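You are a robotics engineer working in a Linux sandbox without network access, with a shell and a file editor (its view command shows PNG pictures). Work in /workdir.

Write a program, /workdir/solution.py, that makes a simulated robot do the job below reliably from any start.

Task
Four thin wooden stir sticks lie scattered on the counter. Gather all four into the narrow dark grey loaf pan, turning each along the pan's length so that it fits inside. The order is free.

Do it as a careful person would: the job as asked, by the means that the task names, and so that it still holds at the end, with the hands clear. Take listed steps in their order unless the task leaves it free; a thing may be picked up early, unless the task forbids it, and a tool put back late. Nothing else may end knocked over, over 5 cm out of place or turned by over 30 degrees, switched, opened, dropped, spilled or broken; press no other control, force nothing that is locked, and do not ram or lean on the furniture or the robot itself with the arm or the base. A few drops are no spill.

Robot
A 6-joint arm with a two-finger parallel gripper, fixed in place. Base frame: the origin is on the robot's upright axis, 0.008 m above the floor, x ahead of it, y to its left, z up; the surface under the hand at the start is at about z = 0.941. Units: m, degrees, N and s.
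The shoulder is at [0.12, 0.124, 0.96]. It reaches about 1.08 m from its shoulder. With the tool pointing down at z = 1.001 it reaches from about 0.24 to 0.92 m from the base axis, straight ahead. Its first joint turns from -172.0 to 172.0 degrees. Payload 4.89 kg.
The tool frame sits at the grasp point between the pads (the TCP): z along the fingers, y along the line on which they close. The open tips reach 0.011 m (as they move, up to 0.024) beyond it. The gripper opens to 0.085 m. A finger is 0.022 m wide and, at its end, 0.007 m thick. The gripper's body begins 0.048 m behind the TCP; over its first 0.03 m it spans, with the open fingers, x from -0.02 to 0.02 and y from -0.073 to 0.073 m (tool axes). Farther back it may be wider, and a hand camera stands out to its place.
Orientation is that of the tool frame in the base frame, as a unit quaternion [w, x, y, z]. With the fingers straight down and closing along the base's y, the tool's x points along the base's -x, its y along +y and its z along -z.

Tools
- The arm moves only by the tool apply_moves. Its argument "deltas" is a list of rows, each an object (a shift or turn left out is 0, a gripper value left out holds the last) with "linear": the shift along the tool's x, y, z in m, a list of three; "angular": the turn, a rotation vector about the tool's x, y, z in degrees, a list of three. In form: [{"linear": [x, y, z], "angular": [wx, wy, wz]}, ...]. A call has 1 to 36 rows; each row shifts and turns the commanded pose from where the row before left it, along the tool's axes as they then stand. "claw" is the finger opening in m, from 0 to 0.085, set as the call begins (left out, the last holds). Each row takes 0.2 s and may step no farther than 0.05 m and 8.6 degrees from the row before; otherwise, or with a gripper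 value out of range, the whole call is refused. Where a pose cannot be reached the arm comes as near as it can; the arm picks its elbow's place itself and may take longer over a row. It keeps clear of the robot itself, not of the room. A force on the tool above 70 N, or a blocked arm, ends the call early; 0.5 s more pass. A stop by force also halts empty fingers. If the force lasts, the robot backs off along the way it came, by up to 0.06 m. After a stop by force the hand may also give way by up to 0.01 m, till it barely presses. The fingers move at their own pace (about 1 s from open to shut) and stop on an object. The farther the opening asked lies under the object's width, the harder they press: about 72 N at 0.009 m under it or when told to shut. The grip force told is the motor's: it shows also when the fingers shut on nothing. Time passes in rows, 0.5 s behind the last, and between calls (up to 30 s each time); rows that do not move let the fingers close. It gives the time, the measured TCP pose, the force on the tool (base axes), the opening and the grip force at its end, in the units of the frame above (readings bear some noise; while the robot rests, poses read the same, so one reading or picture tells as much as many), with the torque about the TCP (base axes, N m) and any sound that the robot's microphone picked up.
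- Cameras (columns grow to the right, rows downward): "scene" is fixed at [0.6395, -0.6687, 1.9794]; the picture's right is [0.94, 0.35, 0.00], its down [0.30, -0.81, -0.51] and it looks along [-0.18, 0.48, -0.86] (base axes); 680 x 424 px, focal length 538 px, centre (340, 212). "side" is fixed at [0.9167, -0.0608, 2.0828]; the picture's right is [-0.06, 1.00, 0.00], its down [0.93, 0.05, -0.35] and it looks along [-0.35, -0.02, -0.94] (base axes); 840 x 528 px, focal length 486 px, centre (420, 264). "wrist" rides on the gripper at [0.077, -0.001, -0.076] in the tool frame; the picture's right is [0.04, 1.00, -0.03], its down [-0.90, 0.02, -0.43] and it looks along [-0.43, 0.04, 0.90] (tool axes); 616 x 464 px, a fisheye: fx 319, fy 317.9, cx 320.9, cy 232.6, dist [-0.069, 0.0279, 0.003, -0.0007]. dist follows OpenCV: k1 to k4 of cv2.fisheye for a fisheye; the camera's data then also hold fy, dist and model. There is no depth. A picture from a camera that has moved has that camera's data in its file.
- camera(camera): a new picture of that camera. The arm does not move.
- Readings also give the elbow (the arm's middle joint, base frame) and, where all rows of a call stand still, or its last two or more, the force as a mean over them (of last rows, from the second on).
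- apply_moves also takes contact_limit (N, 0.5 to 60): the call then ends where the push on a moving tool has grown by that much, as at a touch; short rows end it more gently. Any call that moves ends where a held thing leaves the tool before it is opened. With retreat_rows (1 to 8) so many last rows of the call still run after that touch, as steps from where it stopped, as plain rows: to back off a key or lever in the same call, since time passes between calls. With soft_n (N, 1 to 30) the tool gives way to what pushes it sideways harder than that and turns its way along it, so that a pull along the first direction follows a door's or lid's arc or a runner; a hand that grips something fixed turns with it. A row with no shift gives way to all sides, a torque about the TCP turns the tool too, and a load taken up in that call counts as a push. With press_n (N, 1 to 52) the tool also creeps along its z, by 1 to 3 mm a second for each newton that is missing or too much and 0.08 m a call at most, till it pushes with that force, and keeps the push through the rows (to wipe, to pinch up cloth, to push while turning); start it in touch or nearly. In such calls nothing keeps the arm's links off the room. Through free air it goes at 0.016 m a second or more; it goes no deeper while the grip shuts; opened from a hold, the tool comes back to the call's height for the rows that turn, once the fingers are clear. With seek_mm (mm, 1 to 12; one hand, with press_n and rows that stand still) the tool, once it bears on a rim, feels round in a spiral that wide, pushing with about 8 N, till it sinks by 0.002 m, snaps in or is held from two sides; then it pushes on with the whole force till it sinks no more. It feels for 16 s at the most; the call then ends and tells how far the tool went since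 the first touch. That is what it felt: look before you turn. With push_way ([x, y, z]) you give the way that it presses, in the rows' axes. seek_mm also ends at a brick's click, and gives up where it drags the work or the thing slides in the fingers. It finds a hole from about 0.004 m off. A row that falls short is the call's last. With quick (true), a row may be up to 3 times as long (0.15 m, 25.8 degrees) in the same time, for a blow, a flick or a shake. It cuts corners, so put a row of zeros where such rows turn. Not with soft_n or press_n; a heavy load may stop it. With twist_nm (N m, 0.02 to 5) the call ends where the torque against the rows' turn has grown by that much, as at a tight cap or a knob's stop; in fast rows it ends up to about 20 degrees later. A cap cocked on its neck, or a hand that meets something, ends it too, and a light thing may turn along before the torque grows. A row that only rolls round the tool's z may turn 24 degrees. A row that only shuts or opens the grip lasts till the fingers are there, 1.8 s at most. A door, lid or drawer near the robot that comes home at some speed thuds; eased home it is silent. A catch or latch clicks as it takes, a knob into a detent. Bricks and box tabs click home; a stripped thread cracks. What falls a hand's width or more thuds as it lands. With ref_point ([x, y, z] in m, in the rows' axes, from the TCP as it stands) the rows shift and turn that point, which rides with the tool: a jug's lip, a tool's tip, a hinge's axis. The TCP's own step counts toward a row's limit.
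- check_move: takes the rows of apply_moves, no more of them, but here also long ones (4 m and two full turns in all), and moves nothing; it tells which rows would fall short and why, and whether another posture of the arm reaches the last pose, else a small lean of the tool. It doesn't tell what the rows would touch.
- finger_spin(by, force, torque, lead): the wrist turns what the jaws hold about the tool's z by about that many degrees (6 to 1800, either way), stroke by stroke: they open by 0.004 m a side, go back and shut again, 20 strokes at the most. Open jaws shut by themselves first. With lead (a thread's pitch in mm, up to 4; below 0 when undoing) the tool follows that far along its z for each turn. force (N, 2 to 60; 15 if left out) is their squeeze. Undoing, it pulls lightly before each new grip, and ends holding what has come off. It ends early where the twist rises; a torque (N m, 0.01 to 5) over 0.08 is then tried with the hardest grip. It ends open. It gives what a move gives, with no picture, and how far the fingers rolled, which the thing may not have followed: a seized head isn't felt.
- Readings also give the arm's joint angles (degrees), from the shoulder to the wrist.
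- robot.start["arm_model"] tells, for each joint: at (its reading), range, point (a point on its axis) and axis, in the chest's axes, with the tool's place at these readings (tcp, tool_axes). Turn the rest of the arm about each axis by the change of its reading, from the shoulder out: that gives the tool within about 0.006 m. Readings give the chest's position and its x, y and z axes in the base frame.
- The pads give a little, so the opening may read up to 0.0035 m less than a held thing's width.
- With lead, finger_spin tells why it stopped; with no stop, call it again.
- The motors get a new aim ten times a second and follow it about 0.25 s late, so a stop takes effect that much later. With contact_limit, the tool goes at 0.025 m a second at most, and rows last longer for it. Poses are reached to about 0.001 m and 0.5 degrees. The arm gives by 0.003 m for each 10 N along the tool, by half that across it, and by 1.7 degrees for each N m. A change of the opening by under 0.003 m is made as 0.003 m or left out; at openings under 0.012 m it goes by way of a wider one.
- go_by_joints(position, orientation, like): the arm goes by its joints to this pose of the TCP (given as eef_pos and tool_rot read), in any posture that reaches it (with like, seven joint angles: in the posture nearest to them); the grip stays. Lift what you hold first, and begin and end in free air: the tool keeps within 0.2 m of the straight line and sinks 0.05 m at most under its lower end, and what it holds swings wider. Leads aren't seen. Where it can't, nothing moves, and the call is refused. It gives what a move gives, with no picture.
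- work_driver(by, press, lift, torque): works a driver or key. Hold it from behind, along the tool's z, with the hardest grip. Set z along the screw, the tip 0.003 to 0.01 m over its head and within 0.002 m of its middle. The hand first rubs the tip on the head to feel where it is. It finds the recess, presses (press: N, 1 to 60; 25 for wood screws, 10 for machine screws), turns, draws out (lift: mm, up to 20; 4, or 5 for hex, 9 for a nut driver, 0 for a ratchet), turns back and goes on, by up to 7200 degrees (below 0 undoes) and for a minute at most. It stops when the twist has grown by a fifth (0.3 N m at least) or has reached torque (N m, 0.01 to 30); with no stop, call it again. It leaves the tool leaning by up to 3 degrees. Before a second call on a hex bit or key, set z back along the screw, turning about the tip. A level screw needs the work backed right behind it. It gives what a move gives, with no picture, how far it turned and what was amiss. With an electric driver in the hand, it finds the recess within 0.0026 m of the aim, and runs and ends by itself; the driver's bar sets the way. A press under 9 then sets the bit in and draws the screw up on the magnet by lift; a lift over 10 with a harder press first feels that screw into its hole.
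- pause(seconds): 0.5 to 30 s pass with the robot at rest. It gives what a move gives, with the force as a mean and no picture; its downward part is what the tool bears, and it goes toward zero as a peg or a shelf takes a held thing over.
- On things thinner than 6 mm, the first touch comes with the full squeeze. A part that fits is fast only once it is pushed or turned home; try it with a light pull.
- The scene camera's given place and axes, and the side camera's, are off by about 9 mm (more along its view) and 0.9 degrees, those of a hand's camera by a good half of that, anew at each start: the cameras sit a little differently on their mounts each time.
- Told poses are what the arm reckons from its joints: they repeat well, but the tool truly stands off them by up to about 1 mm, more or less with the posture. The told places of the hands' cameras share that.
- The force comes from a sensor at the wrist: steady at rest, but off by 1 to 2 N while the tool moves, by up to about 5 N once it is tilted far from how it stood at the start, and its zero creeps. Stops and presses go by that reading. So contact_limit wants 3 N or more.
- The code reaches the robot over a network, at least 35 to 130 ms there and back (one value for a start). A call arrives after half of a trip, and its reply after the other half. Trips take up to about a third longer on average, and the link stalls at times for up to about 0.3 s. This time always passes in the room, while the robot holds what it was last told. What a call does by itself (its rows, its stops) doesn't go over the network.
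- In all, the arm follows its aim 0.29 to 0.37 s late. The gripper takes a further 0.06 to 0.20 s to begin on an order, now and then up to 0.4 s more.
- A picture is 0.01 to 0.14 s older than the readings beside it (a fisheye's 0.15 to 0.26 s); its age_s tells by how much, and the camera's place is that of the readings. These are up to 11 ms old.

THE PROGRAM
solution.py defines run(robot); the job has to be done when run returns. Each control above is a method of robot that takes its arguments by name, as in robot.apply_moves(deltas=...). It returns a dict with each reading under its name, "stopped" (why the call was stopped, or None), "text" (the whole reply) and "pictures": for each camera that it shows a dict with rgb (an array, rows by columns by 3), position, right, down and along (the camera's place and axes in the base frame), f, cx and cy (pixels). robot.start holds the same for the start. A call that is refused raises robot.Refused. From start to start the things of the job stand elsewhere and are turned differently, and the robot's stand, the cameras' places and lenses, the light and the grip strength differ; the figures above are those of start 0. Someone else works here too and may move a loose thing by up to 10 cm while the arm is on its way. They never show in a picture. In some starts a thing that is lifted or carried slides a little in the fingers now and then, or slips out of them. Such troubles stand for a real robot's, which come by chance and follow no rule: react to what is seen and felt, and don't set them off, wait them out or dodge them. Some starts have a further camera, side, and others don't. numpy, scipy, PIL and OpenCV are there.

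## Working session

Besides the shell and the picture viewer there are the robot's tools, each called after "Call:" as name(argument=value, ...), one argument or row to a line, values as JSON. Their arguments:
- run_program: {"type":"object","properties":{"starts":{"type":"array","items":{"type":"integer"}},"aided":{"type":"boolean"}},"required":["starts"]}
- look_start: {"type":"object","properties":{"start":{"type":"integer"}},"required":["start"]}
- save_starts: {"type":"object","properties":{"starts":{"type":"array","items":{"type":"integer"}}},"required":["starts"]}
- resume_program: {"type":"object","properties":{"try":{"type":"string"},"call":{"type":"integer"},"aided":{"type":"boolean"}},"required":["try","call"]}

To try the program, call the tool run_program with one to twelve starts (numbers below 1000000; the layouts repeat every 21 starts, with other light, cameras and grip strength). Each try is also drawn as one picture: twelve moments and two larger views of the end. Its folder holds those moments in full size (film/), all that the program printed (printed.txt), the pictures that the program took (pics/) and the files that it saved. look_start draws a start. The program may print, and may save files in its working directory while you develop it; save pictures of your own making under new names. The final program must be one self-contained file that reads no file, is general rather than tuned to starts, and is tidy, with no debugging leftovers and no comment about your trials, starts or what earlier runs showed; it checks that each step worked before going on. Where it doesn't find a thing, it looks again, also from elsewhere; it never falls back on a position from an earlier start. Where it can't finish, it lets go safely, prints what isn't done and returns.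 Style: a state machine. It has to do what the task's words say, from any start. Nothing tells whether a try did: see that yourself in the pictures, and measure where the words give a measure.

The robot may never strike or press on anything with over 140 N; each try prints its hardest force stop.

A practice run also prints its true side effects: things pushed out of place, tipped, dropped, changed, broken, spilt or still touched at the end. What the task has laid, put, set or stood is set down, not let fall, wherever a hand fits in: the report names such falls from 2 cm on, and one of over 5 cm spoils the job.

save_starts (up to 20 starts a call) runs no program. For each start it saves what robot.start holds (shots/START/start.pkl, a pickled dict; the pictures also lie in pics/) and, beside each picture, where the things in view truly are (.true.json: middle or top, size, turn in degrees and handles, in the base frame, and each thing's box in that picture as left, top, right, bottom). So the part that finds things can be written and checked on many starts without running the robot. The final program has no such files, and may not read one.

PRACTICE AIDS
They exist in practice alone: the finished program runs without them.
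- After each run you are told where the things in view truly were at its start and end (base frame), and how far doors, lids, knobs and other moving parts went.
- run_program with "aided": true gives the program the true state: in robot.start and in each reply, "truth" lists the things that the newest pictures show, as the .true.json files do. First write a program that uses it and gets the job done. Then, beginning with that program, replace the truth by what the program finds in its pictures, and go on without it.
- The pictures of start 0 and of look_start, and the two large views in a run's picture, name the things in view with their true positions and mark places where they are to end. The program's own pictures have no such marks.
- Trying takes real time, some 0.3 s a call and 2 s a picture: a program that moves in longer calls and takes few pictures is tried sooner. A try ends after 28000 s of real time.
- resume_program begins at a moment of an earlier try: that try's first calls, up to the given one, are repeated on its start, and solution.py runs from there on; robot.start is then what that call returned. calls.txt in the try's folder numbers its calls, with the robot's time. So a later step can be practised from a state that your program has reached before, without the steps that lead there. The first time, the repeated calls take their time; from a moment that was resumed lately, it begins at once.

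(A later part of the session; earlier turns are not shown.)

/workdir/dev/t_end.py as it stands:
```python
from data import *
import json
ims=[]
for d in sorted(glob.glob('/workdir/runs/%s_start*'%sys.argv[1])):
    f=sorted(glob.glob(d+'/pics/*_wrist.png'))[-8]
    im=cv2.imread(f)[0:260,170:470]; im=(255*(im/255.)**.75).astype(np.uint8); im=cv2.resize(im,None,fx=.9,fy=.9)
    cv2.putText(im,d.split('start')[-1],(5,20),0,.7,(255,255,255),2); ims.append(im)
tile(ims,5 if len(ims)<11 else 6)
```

View /workdir/dev/m.png

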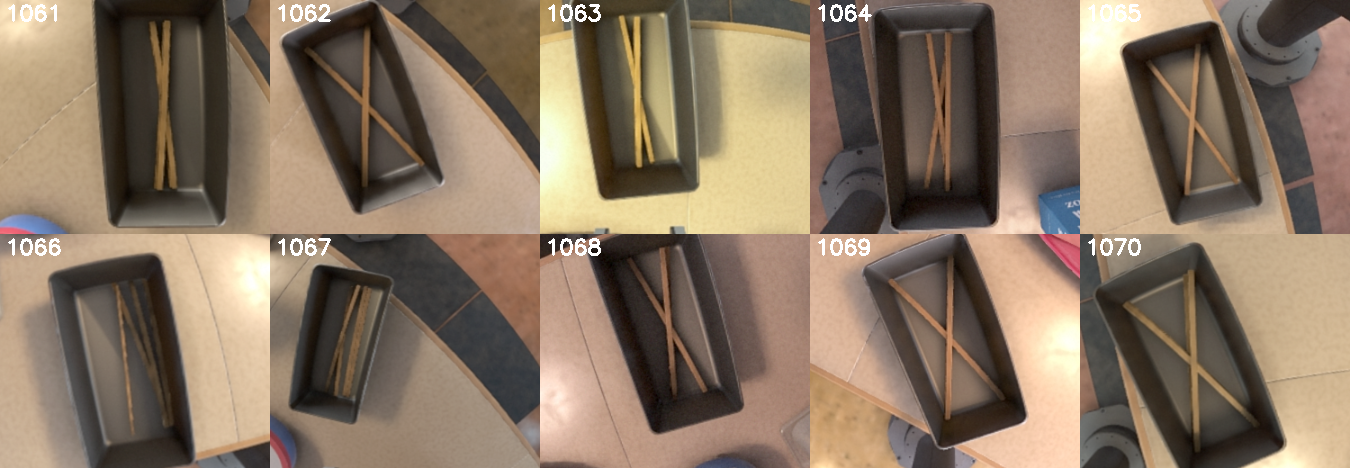

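Call:
run_program(
  starts=[210000,210013,210005,210017,210014,210001,210016,210006,210012,210008],
)

```text
start 210000: the program ran to its end; ended at 270 s after 121 calls; force stops 0; side effects: none; picture: runs/025_start210000/film.png
truly, at the start (base frame, m): stir stick middle [0.862, 0.211, 0.942], turned -2.0 degrees; loaf pan middle [0.582, -0.013, 0.977], turned 144.0 degrees; stir stick middle [0.44, -0.25, 0.942], turned 40.0 degrees; stir stick middle [0.314, -0.45, 0.942], turned 33.0 degrees; stir stick middle [0.806, 0.06, 0.942], turned 32.0 degrees; lid middle [0.385, -0.359, 1.22], turned 168.0 degrees; vegetable oil bottle middle [0.385, -0.359, 1.083], turned 168.0 degrees
truly, at the end (base frame, m): stir stick middle [0.585, -0.015, 0.95], turned -43.0 degrees; loaf pan middle [0.583, -0.013, 0.977], turned 144.0 degrees; stir stick middle [0.585, -0.015, 0.953], turned -32.0 degrees; stir stick middle [0.586, -0.012, 0.956], turned -41.0 degrees; stir stick middle [0.586, -0.014, 0.947], turned -32.0 degrees; lid middle [0.385, -0.359, 1.22], turned 168.0 degrees; tin lid middle [0.866, -0.147, 0.996], turned -87.0 degrees; cookie tin middle [0.866, -0.147, 0.971], turned -87.0 degrees; vegetable oil bottle middle [0.385, -0.359, 1.083], turned 168.0 degrees
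All four sticks lie in the pan.

start 210013: the program ran to its end; ended at 314 s after 142 calls; force stops 0; side effects: none; picture: runs/025_start210013/film.png
truly, at the start (base frame, m): stir stick middle [0.874, 0.369, 0.944], turned 18.0 degrees; loaf pan middle [0.738, -0.051, 0.978], turned 85.0 degrees; stir stick middle [0.844, -0.232, 0.944], turned 107.0 degrees; stir stick middle [0.82, -0.465, 0.944], turned 67.0 degrees; stir stick middle [0.893, 0.222, 0.944], turned 84.0 degrees
truly, at the end (base frame, m): stir stick middle [0.74, -0.051, 0.956], turned 80.0 degrees; loaf pan middle [0.739, -0.051, 0.978], turned 86.0 degrees; stir stick middle [0.739, -0.048, 0.954], turned 89.0 degrees; stir stick middle [0.74, -0.052, 0.948], turned 91.0 degrees; stir stick middle [0.741, -0.052, 0.951], turned 79.0 degrees; tin lid middle [1.084, 0.105, 0.997], turned -25.0 degrees
All four sticks lie in the pan.

start 210005: the program ran to its end; ended at 259 s after 113 calls; force stops 0; side effects: none; picture: runs/025_start210005/film.png
truly, at the start (base frame, m): stir stick middle [0.796, 0.129, 0.964], turned -19.0 degrees; loaf pan middle [0.432, -0.093, 1.0], turned -40.0 degrees; stir stick middle [0.37, -0.306, 0.964], turned 54.0 degrees; stir stick middle [0.237, -0.499, 0.964], turned 21.0 degrees; stir stick middle [0.734, -0.002, 0.964], turned 19.0 degrees; jar of barley middle [0.642, -0.183, 1.053], turned -3.0 degrees; spice jar middle [0.617, 0.034, 1.018], turned 71.0 degrees; napkin middle [0.578, -0.444, 0.968], its own corners [[0.453, -0.498, 0.967], [0.601, -0.576, 0.967], [0.696, -0.391, 0.971], [0.551, -0.315, 0.97]], 100% lying open; tin lid middle [0.82, -0.222, 1.026], turned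 -75.0 degrees
truly, at the end (base frame, m): stir stick middle [0.435, -0.091, 0.975], turned -27.0 degrees; loaf pan middle [0.433, -0.094, 1.0], turned -41.0 degrees; stir stick middle [0.434, -0.094, 0.972], turned 125.0 degrees; stir stick middle [0.435, -0.093, 0.968], turned -28.0 degrees; stir stick middle [0.433, -0.093, 0.978], turned -53.0 degrees; jar of barley middle [0.642, -0.183, 1.053], turned -3.0 degrees; spice jar middle [0.617, 0.034, 1.018], turned 71.0 degrees; tin lid middle [0.82, -0.222, 1.026], turned -75.0 degrees
All four sticks lie in the pan.

start 210017: the program ran to its end; ended at 263 s after 116 calls; force stops 0; side effects: none; picture: runs/025_start210017/film.png
truly, at the start (base frame, m): stir stick middle [0.892, 0.225, 0.976], turned -4.0 degrees; loaf pan middle [0.659, 0.063, 1.012], turned -103.0 degrees; stir stick middle [0.418, -0.275, 0.976], turned 68.0 degrees; stir stick middle [0.37, -0.494, 0.976], turned 27.0 degrees; stir stick middle [0.825, 0.052, 0.976], turned 42.0 degrees; food can middle [0.44, -0.103, 1.031], turned 9.0 degrees; steel tumbler middle [0.578, -0.184, 1.063], turned -123.0 degrees
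truly, at the end (base frame, m): stir stick middle [0.66, 0.063, 0.986], turned 82.0 degrees; loaf pan middle [0.659, 0.063, 1.012], turned -103.0 degrees; stir stick middle [0.661, 0.064, 0.983], turned 70.0 degrees; stir stick middle [0.661, 0.063, 0.98], turned 82.0 degrees; stir stick middle [0.66, 0.063, 0.989], turned 72.0 degrees; tin lid middle [0.88, -0.136, 1.036], turned -3.0 degrees; butter dish cover middle [1.029, 0.062, 1.025], turned -37.0 degrees; pepper shaker middle [1.005, 0.22, 1.03], turned -67.0 degrees; jar lid middle [1.182, 0.022, 1.205], turned 18.0 degrees; butter middle [1.029, 0.062, 0.995], turned -37.0 degrees; cookie tin middle [0.88, -0.136, 1.008], turned -3.0 degrees; steel tumbler middle [0.578, -0.184, 1.063], turned -123.0 degrees; butter dish middle [1.029, 0.062, 0.98], turned -37.0 degrees
All four sticks lie in the pan.

start 210014: the program ran to its end; ended at 239 s after 113 calls; force stops 0; side effects: none; picture: runs/025_start210014/film.png
truly, at the start (base frame, m): stir stick middle [0.825, 0.121, 0.864], turned -24.0 degrees; loaf pan middle [0.515, -0.023, 0.896], turned -56.0 degrees; stir stick middle [0.379, -0.268, 0.864], turned 50.0 degrees; stir stick middle [0.26, -0.408, 0.864], turned 20.0 degrees; stir stick middle [0.737, 0.007, 0.864], turned 24.0 degrees; jar lid middle [0.628, -0.129, 0.949], turned -111.0 degrees; baking box middle [0.51, -0.216, 0.927], turned -45.0 degrees; jar of honey middle [0.628, -0.129, 0.908], turned -111.0 degrees; tin lid middle [0.771, -0.208, 0.916], turned -22.0 degrees
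truly, at the end (base frame, m): stir stick middle [0.519, -0.024, 0.873], turned -51.0 degrees; loaf pan middle [0.516, -0.024, 0.896], turned -56.0 degrees; stir stick middle [0.518, -0.025, 0.871], turned 119.0 degrees; stir stick middle [0.519, -0.024, 0.868], turned -51.0 degrees; stir stick middle [0.519, -0.024, 0.876], turned -60.0 degrees; jar lid middle [0.628, -0.129, 0.949], turned -111.0 degrees; jar of honey middle [0.628, -0.129, 0.908], turned -111.0 degrees; baking box middle [0.51, -0.216, 0.927], turned -45.0 degrees; tin lid middle [0.771, -0.208, 0.916], turned -22.0 degrees; cookie tin middle [0.771, -0.208, 0.892], turned -22.0 degrees; butter dish cover middle [0.845, -0.021, 0.909], turned -7.0 degrees; butter middle [0.845, -0.021, 0.882], turned -7.0 degrees; jar lid middle [1.025, -0.051, 1.077], turned -50.0 degrees; butter dish middle [0.845, -0.021, 0.869], turned -7.0 degrees
truly, parts that move: right white cupboard door turns from 0 (shut) to 92 (open) degrees: 0 at the start, 0 to 0 on the way, 0 at the end; fourth oak door turns from 0 (shut) to 105 (open) degrees: 0 at the start, 0 to 0 on the way, 0 at the end
All four sticks lie in the pan.

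start 210001: the program ran to its end; ended at 306 s after 165 calls; force stops 0; side effects: none; picture: runs/025_start210001/film.png
truly, at the start (base frame, m): stir stick middle [0.767, 0.182, 0.834], turned 4.0 degrees; loaf pan middle [0.436, -0.059, 0.864], turned 86.0 degrees; stir stick middle [0.382, -0.263, 0.834], turned 41.0 degrees; stir stick middle [0.271, -0.401, 0.834], turned 36.0 degrees; stir stick middle [0.715, 0.063, 0.834], turned 35.0 degrees; tomato middle [0.462, -0.525, 0.857], turned -40.0 degrees; tomato middle [0.517, -0.476, 0.859], turned -42.0 degrees; tomato middle [0.516, -0.539, 0.859], turned -42.0 degrees; serving platter middle [0.554, -0.416, 0.848], turned -28.0 degrees; napkin middle [0.595, -0.337, 0.837], its own corners [[0.491, -0.392, 0.836], [0.623, -0.45, 0.836], [0.695, -0.285, 0.841], [0.564, -0.228, 0.844]], 100% lying open
truly, at the end (base frame, m): stir stick middle [0.439, -0.06, 0.843], turned 64.0 degrees; loaf pan middle [0.438, -0.059, 0.864], turned 86.0 degrees; stir stick middle [0.438, -0.062, 0.837], turned -73.0 degrees; stir stick middle [0.438, -0.056, 0.84], turned 65.0 degrees; stir stick middle [0.437, -0.063, 0.84], turned 65.0 degrees; preserving jar middle [0.676, -0.084, 0.911], turned 22.0 degrees; napkin middle [0.595, -0.337, 0.837], its own corners [[0.491, -0.392, 0.836], [0.623, -0.45, 0.836], [0.695, -0.285, 0.841], [0.564, -0.228, 0.844]], 100% lying open; tin lid middle [0.833, -0.135, 0.884], turned 12.0 degrees
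truly, parts that move: right white cupboard door turns from 0 (shut) to 92 (open) degrees: 0 at the start, 0 to 0 on the way, 0 at the end; fourth oak door turns from 0 (shut) to 105 (open) degrees: 0 at the start, 0 to 0 on the way, 0 at the end; third oak door turns from 0 (shut) to 105 (open) degrees: 0 at the start, 0 to 0 on the way, 0 at the end
A stick has slipped from the fingers, 0.07 m over the counter.
The missing stick shows in the pan.
A stick has slipped from the fingers, 0.08 m over the counter.
A stick has slipped from the fingers, 0.08 m over the counter.
A stick has slipped from the fingers, 0.08 m over the counter.
The missing stick shows in the pan.
All four sticks lie in the pan.

start 210016: the program ran to its end; ended at 254 s after 123 calls; force stops 0; side effects: none; picture: runs/025_start210016/film.png
truly, at the start (base frame, m): stir stick middle [0.819, 0.028, 0.876], turned -2.0 degrees; loaf pan middle [0.613, -0.129, 0.908], turned 33.0 degrees; stir stick middle [0.336, -0.34, 0.876], turned 48.0 degrees; stir stick middle [0.239, -0.502, 0.876], turned 15.0 degrees; stir stick middle [0.725, -0.119, 0.876], turned 27.0 degrees; tomato middle [0.454, -0.634, 0.903], turned -52.0 degrees; tomato middle [0.389, -0.675, 0.9], turned -50.0 degrees; serving platter middle [0.504, -0.579, 0.89], turned -38.0 degrees; napkin middle [0.56, -0.504, 0.879], its own corners [[0.441, -0.542, 0.879], [0.569, -0.625, 0.879], [0.673, -0.466, 0.885], [0.547, -0.385, 0.881]], 100% lying open; tomato middle [0.442, -0.699, 0.902], turned -52.0 degrees
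truly, at the end (base frame, m): stir stick middle [0.609, -0.131, 0.882], turned 28.0 degrees; loaf pan middle [0.611, -0.13, 0.908], turned 33.0 degrees; stir stick middle [0.609, -0.129, 0.879], turned 38.0 degrees; stir stick middle [0.612, -0.131, 0.884], turned -161.0 degrees; stir stick middle [0.617, -0.128, 0.883], turned 19.0 degrees; tin lid middle [0.799, -0.332, 0.934], turned -85.0 degrees; jar lid middle [1.021, -0.166, 1.1], turned -52.0 degrees; cookie tin middle [0.799, -0.332, 0.907], turned -85.0 degrees; butter dish cover middle [0.852, -0.128, 0.921], turned -56.0 degrees; butter middle [0.852, -0.128, 0.894], turned -56.0 degrees; butter dish middle [0.852, -0.128, 0.88], turned -56.0 degrees; storage jar middle [1.021, -0.166, 0.989], turned -52.0 degrees
truly, parts that move: fourth oak door turns from 0 (shut) to 105 (open) degrees: 0 at the start, 0 to 0 on the way, 0 at the end
A stick has slipped from the fingers, 0.09 m over the counter.
The missing stick shows in the pan.
All four sticks lie in the pan.

start 210006: the program ran to its end; ended at 338 s after 152 calls; force stops 0; side effects: none; picture: runs/025_start210006/film.png
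truly, at the start (base frame, m): stir stick middle [0.8, 0.163, 0.844], turned -4.0 degrees; loaf pan middle [0.491, -0.077, 0.875], turned 164.0 degrees; stir stick middle [0.476, -0.25, 0.844], turned 74.0 degrees; stir stick middle [0.326, -0.393, 0.844], turned 5.0 degrees; stir stick middle [0.738, 0.062, 0.844], turned 34.0 degrees; tomato middle [0.565, -0.482, 0.87], turned -41.0 degrees; tomato middle [0.511, -0.533, 0.868], turned -39.0 degrees; serving platter middle [0.602, -0.422, 0.858], turned -27.0 degrees; napkin middle [0.642, -0.341, 0.847], its own corners [[0.536, -0.397, 0.847], [0.67, -0.454, 0.847], [0.742, -0.288, 0.851], [0.609, -0.232, 0.848]], 100% lying open; tomato middle [0.566, -0.546, 0.87], turned -41.0 degrees
truly, at the end (base frame, m): stir stick middle [0.494, -0.076, 0.853], turned -14.0 degrees; loaf pan middle [0.492, -0.078, 0.875], turned 163.0 degrees; stir stick middle [0.492, -0.078, 0.85], turned 156.0 degrees; stir stick middle [0.493, -0.077, 0.848], turned -11.0 degrees; stir stick middle [0.494, -0.077, 0.856], turned -21.0 degrees; napkin middle [0.642, -0.341, 0.847], its own corners [[0.536, -0.397, 0.847], [0.67, -0.454, 0.847], [0.742, -0.288, 0.851], [0.609, -0.232, 0.848]], 100% lying open; tin lid middle [0.818, -0.164, 0.897], turned -83.0 degrees; serving platter middle [0.602, -0.422, 0.858], turned -27.0 degrees; cookie tin middle [0.818, -0.164, 0.872], turned -83.0 degrees
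truly, parts that move: right white cupboard door turns from 0 (shut) to 92 (open) degrees: 0 at the start, 0 to 0 on the way, 0 at the end
All four sticks lie in the pan.

start 210012: the program ran to its end; ended at 246 s after 113 calls; force stops 0; side effects: none; picture: runs/025_start210012/film.png
truly, at the start (base frame, m): stir stick middle [0.812, 0.185, 0.851], turned -12.0 degrees; loaf pan middle [0.568, -0.009, 0.882], turned 113.0 degrees; stir stick middle [0.441, -0.266, 0.851], turned 58.0 degrees; stir stick middle [0.365, -0.443, 0.851], turned 29.0 degrees; stir stick middle [0.729, 0.057, 0.851], turned 46.0 degrees
truly, at the end (base frame, m): stir stick middle [0.571, -0.008, 0.868], turned -89.0 degrees; loaf pan middle [0.571, -0.008, 0.882], turned 113.0 degrees; stir stick middle [0.572, -0.008, 0.862], turned 91.0 degrees; stir stick middle [0.571, -0.008, 0.859], turned 136.0 degrees; stir stick middle [0.572, -0.008, 0.865], turned 136.0 degrees; tin lid middle [0.857, -0.16, 0.906], turned -36.0 degrees; cookie tin middle [0.857, -0.16, 0.88], turned -36.0 degrees; jar lid middle [1.025, 0.057, 1.071], turned -40.0 degrees; butter dish cover middle [0.887, 0.051, 0.894], turned -15.0 degrees; butter middle [0.887, 0.051, 0.868], turned -15.0 degrees; butter dish middle [0.887, 0.051, 0.855], turned -15.0 degrees
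truly, parts that move: right white cupboard door turns from 0 (shut) to 92 (open) degrees: 0 at the start, 0 to 0 on the way, 0 at the end
All four sticks lie in the pan.

start 210008: the program ran to its end; ended at 457 s after 228 calls; force stops 0; side effects: none; picture: runs/025_start210008/film.png
truly, at the start (base frame, m): stir stick middle [0.845, 0.211, 0.871], turned 0.0 degrees; loaf pan middle [0.612, 0.045, 0.903], turned -150.0 degrees; stir stick middle [0.48, -0.236, 0.871], turned 50.0 degrees; stir stick middle [0.373, -0.425, 0.871], turned 18.0 degrees; stir stick middle [0.803, 0.063, 0.871], turned 28.0 degrees
truly, at the end (base frame, m): stir stick middle [0.616, 0.046, 0.876], turned -151.0 degrees; loaf pan middle [0.613, 0.046, 0.903], turned -150.0 degrees; stir stick middle [0.621, 0.051, 0.874], turned 37.0 degrees; stir stick middle [0.585, 0.029, 0.874], turned 28.0 degrees; stir stick middle [0.604, 0.038, 0.874], turned 30.0 degrees; jar lid middle [1.064, 0.065, 1.097], turned -41.0 degrees; butter dish cover middle [0.922, 0.061, 0.915], turned -16.0 degrees; tin lid middle [0.826, -0.105, 0.928], turned -22.0 degrees; butter middle [0.922, 0.061, 0.888], turned -16.0 degrees; pepper shaker middle [0.967, 0.18, 0.918], turned -41.0 degrees; butter dish middle [0.922, 0.061, 0.875], turned -16.0 degrees; cookie tin middle [0.826, -0.105, 0.901], turned -22.0 degrees
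truly, parts that move: right white cupboard door turns from 0 (shut) to 92 (open) degrees: 10.3 at the start, 10.3 to 10.3 on the way, 10.3 at the end; third oak door turns from 0 (shut) to 105 (open) degrees: 0 at the start, 0 to 0 on the way, 0 at the end
A stick has slipped from the fingers, 0.09 m over the counter.
A stick has slipped from the fingers, 0.09 m over the counter.
A stick has slipped from the fingers, 0.09 m over the counter.
A stick has slipped from the fingers, 0.08 m over the counter.
All four sticks lie in the pan.
```

```bash
cd /workdir && cmp solution.py dev/sol_run023.py && echo same && python -m py_compile solution.py && wc -l solution.py && grep -n -E "open\(|imwrite|pickle|truth|np\.save|np\.load" solution.py; cd dev && python t_end.py 025; ls -la m.png; ls /workdir
```

```text
same
1392 solution.py
-rw-r--r-- 1 agent agent 948672 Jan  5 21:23 m.png
__pycache__
dev
pics
runs
shots
solution.py
start0
```

```bash
cd /workdir && sed -n 1,140p solution.py
```

```text
"""Gather the four stir sticks into the loaf pan.

The hand camera surveys the counter and calibrates itself on its texture. From these pictures the
program finds the sticks, the pan and the free space. A state machine then takes one stick after
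the other, and checks each step by a picture or by the grip before it goes on.
Lengths are in metres, angles in radians, places in the base frame.
"""
import collections
import contextlib
import itertools
from dataclasses import dataclass
from functools import cached_property

import cv2
import numpy as np
from scipy import ndimage, optimize
from scipy.spatial.transform import Rotation

STICK_COUNT = 4
STICK_LENGTHS = (0.15, 0.24)    # shortest and longest stick that is believed
STICK_SLENDERNESS = 0.031       # width over length
STICK_TOP = 0.002               # height of a lying stick's outline over the counter

PAN_LENGTHS = (0.195, 0.21, 0.225, 0.24)
PAN_WIDTH, PAN_HEIGHT = 0.5, 0.318      # as shares of the length at the rim
PAN_FLOOR = 0.893               # inner length at the floor, likewise
RIM_GLEAM = 0.0017              # the rim's bright lip makes the pan look smaller by this
PAN_SUPPORT, PAN_SURE = 0.45, 0.7       # shares of each side and of the whole rim that have to show
PAN_PLAY = 0.0095               # the hand fits into the pan up to this far beside its centre line

WORKSPACE_CENTRE, WORKSPACE_HALF = (0.4, 0.0), 0.9
TRAVEL_HEIGHT = 0.35            # fingertips over the counter, above what stands on it
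LOOK_HEIGHT = 0.16              # from here the hand camera sees a whole stick
OVER_RIM = 0.018                # a carried stick passes the pan's rim by this
OPEN, STRADDLE = 0.03, 0.02     # finger openings for looking and for going down around a stick
RAKE_WAY = 0.045                # a stick that can't be gripped where it lies is drawn this far
TOUCH_FORCE = 4                 # newtons
MIN_SPOTS = 50                  # of the counter's grain, on which the views have to agree
# How often a state may be entered before the program gives up.
MAX_VISITS = collections.defaultdict(lambda: 60, survey=5, search_pan=10, search_stick=20, fetch=12)

SHOULDER = np.array([0.06, 0.0, 0.96])      # where the first two joints' axes meet
UPPER_ARM, FOREARM, FULL_STRETCH = 0.425, 0.392, 0.81
WRIST_SIDE, WRIST_BACK, WRIST_UP = 0.134, 0.1, 0.2655     # forearm's end from the fingertips
TIP = 0.0235                    # from the TCP to the nearly shut fingertips
CAMERA_AHEAD = 0.077
# The hand as upright cylinders: ahead, sideways, underside over the fingertips, radius.
HAND = np.array([(0, side * y, z, radius) for side in (-1, 1)
                 for y, z, radius in ((0.006, 0, 0.012), (0.016, 0.025, 0.014), (0.024, 0.045, 0.02),
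                                      (0.043, 0.072, 0.022))]
                + [(0, 0, 0.08, 0.045), (-0.04, 0, 0.085, 0.022), (0.055, 0, 0.085, 0.027),
                   (0.088, 0, 0.085, 0.027)])

UP = np.array([0.0, 0.0, 1.0])
DEG = np.pi / 180
MAX_TWIST = 160 * DEG           # of the last joint
# Rings of viewpoints (distance from the shoulder, twist); a repeated survey takes the other set.
SURVEYS = (((0.4, 0), (0.7, 110 * DEG)), ((0.48, -60 * DEG), (0.76, -120 * DEG)))


# ---------------------------------------------------------------- geometry

def wrap(angle, period=2 * np.pi):
    return (angle + period / 2) % period - period / 2


def heading(angle):
    """Level unit vector(s) of that direction."""
    return np.stack([np.cos(angle), np.sin(angle), np.zeros_like(angle, dtype=float)], -1)


def bearing(vector):
    return np.arctan2(vector[..., 1], vector[..., 0])


def norm(vector):
    return np.linalg.norm(vector, axis=-1)


def unit(vector):
    return vector / norm(vector)[..., None]


def at_height(point, z):
    return np.array([point[0], point[1], z])


def disc(radius):
    size = 2 * int(round(radius)) + 1
    return cv2.getStructuringElement(cv2.MORPH_ELLIPSE, (size, size))


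def grow(mask, radius):
    return cv2.dilate(mask.astype(np.uint8), disc(radius)) > 0


def shrink(mask, radius):
    return cv2.erode(mask.astype(np.uint8), disc(radius)) > 0


def opened(mask, radius):
    return grow(shrink(mask, radius), radius)


def closed(mask, radius):
    return shrink(grow(mask, radius), radius)


def blur(image, sigma):
    return cv2.GaussianBlur(image.astype(np.float32), (0, 0), sigma)


def depth_within(mask, grid):
    """Distance of each cell from the mask's border, negative outside the mask."""
    inside, outside = (cv2.distanceTransform(m.astype(np.uint8), cv2.DIST_L2, 5) for m in (mask, ~mask))
    return grid.cell * np.clip(inside - outside, -grid.size, grid.size)


class Grid:
    """A level square raster: columns run along x, rows along y."""

    def __init__(self, centre, half, cell):
        self.cell = cell
        self.size = int(round(2 * half / cell))
        self.origin = np.asarray(centre[:2], float) - half

    def points(self, z):
        rows, cols = np.indices((self.size, self.size))
        return self.place(cols, rows, z)

    def place(self, col, row, z):
        x, y = self.origin[0] + col * self.cell, self.origin[1] + row * self.cell
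        return np.stack([x, y, np.full(np.shape(x), z)], -1)

    def index(self, points):
        """Column and row of points."""
        return (np.asarray(points)[..., :2] - self.origin) / self.cell

    def cells(self, points):
        """Rows and columns of the cells nearest to points."""
```

View /workdir/dev/m.png

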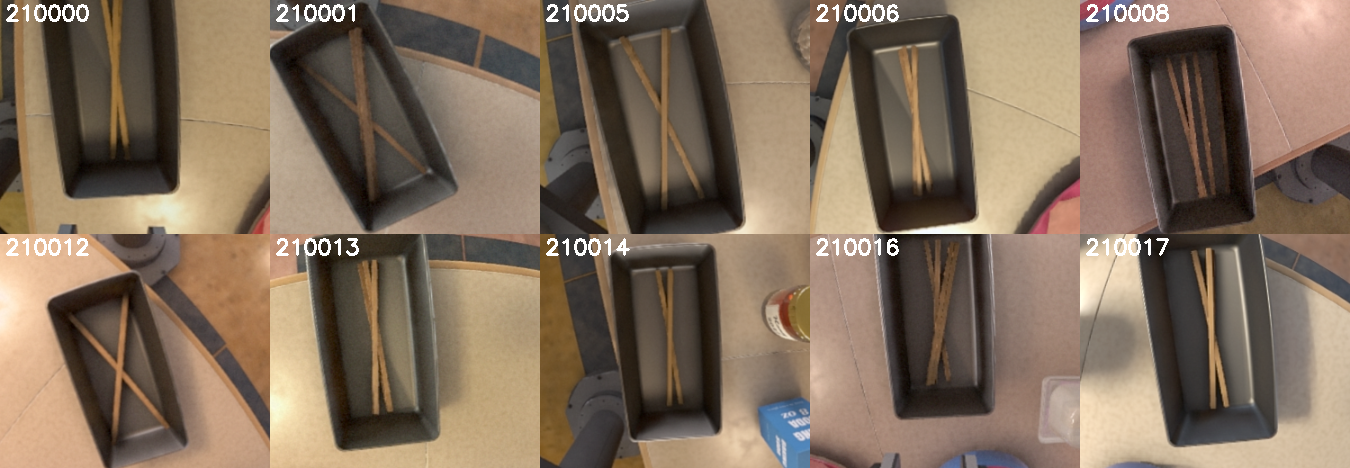

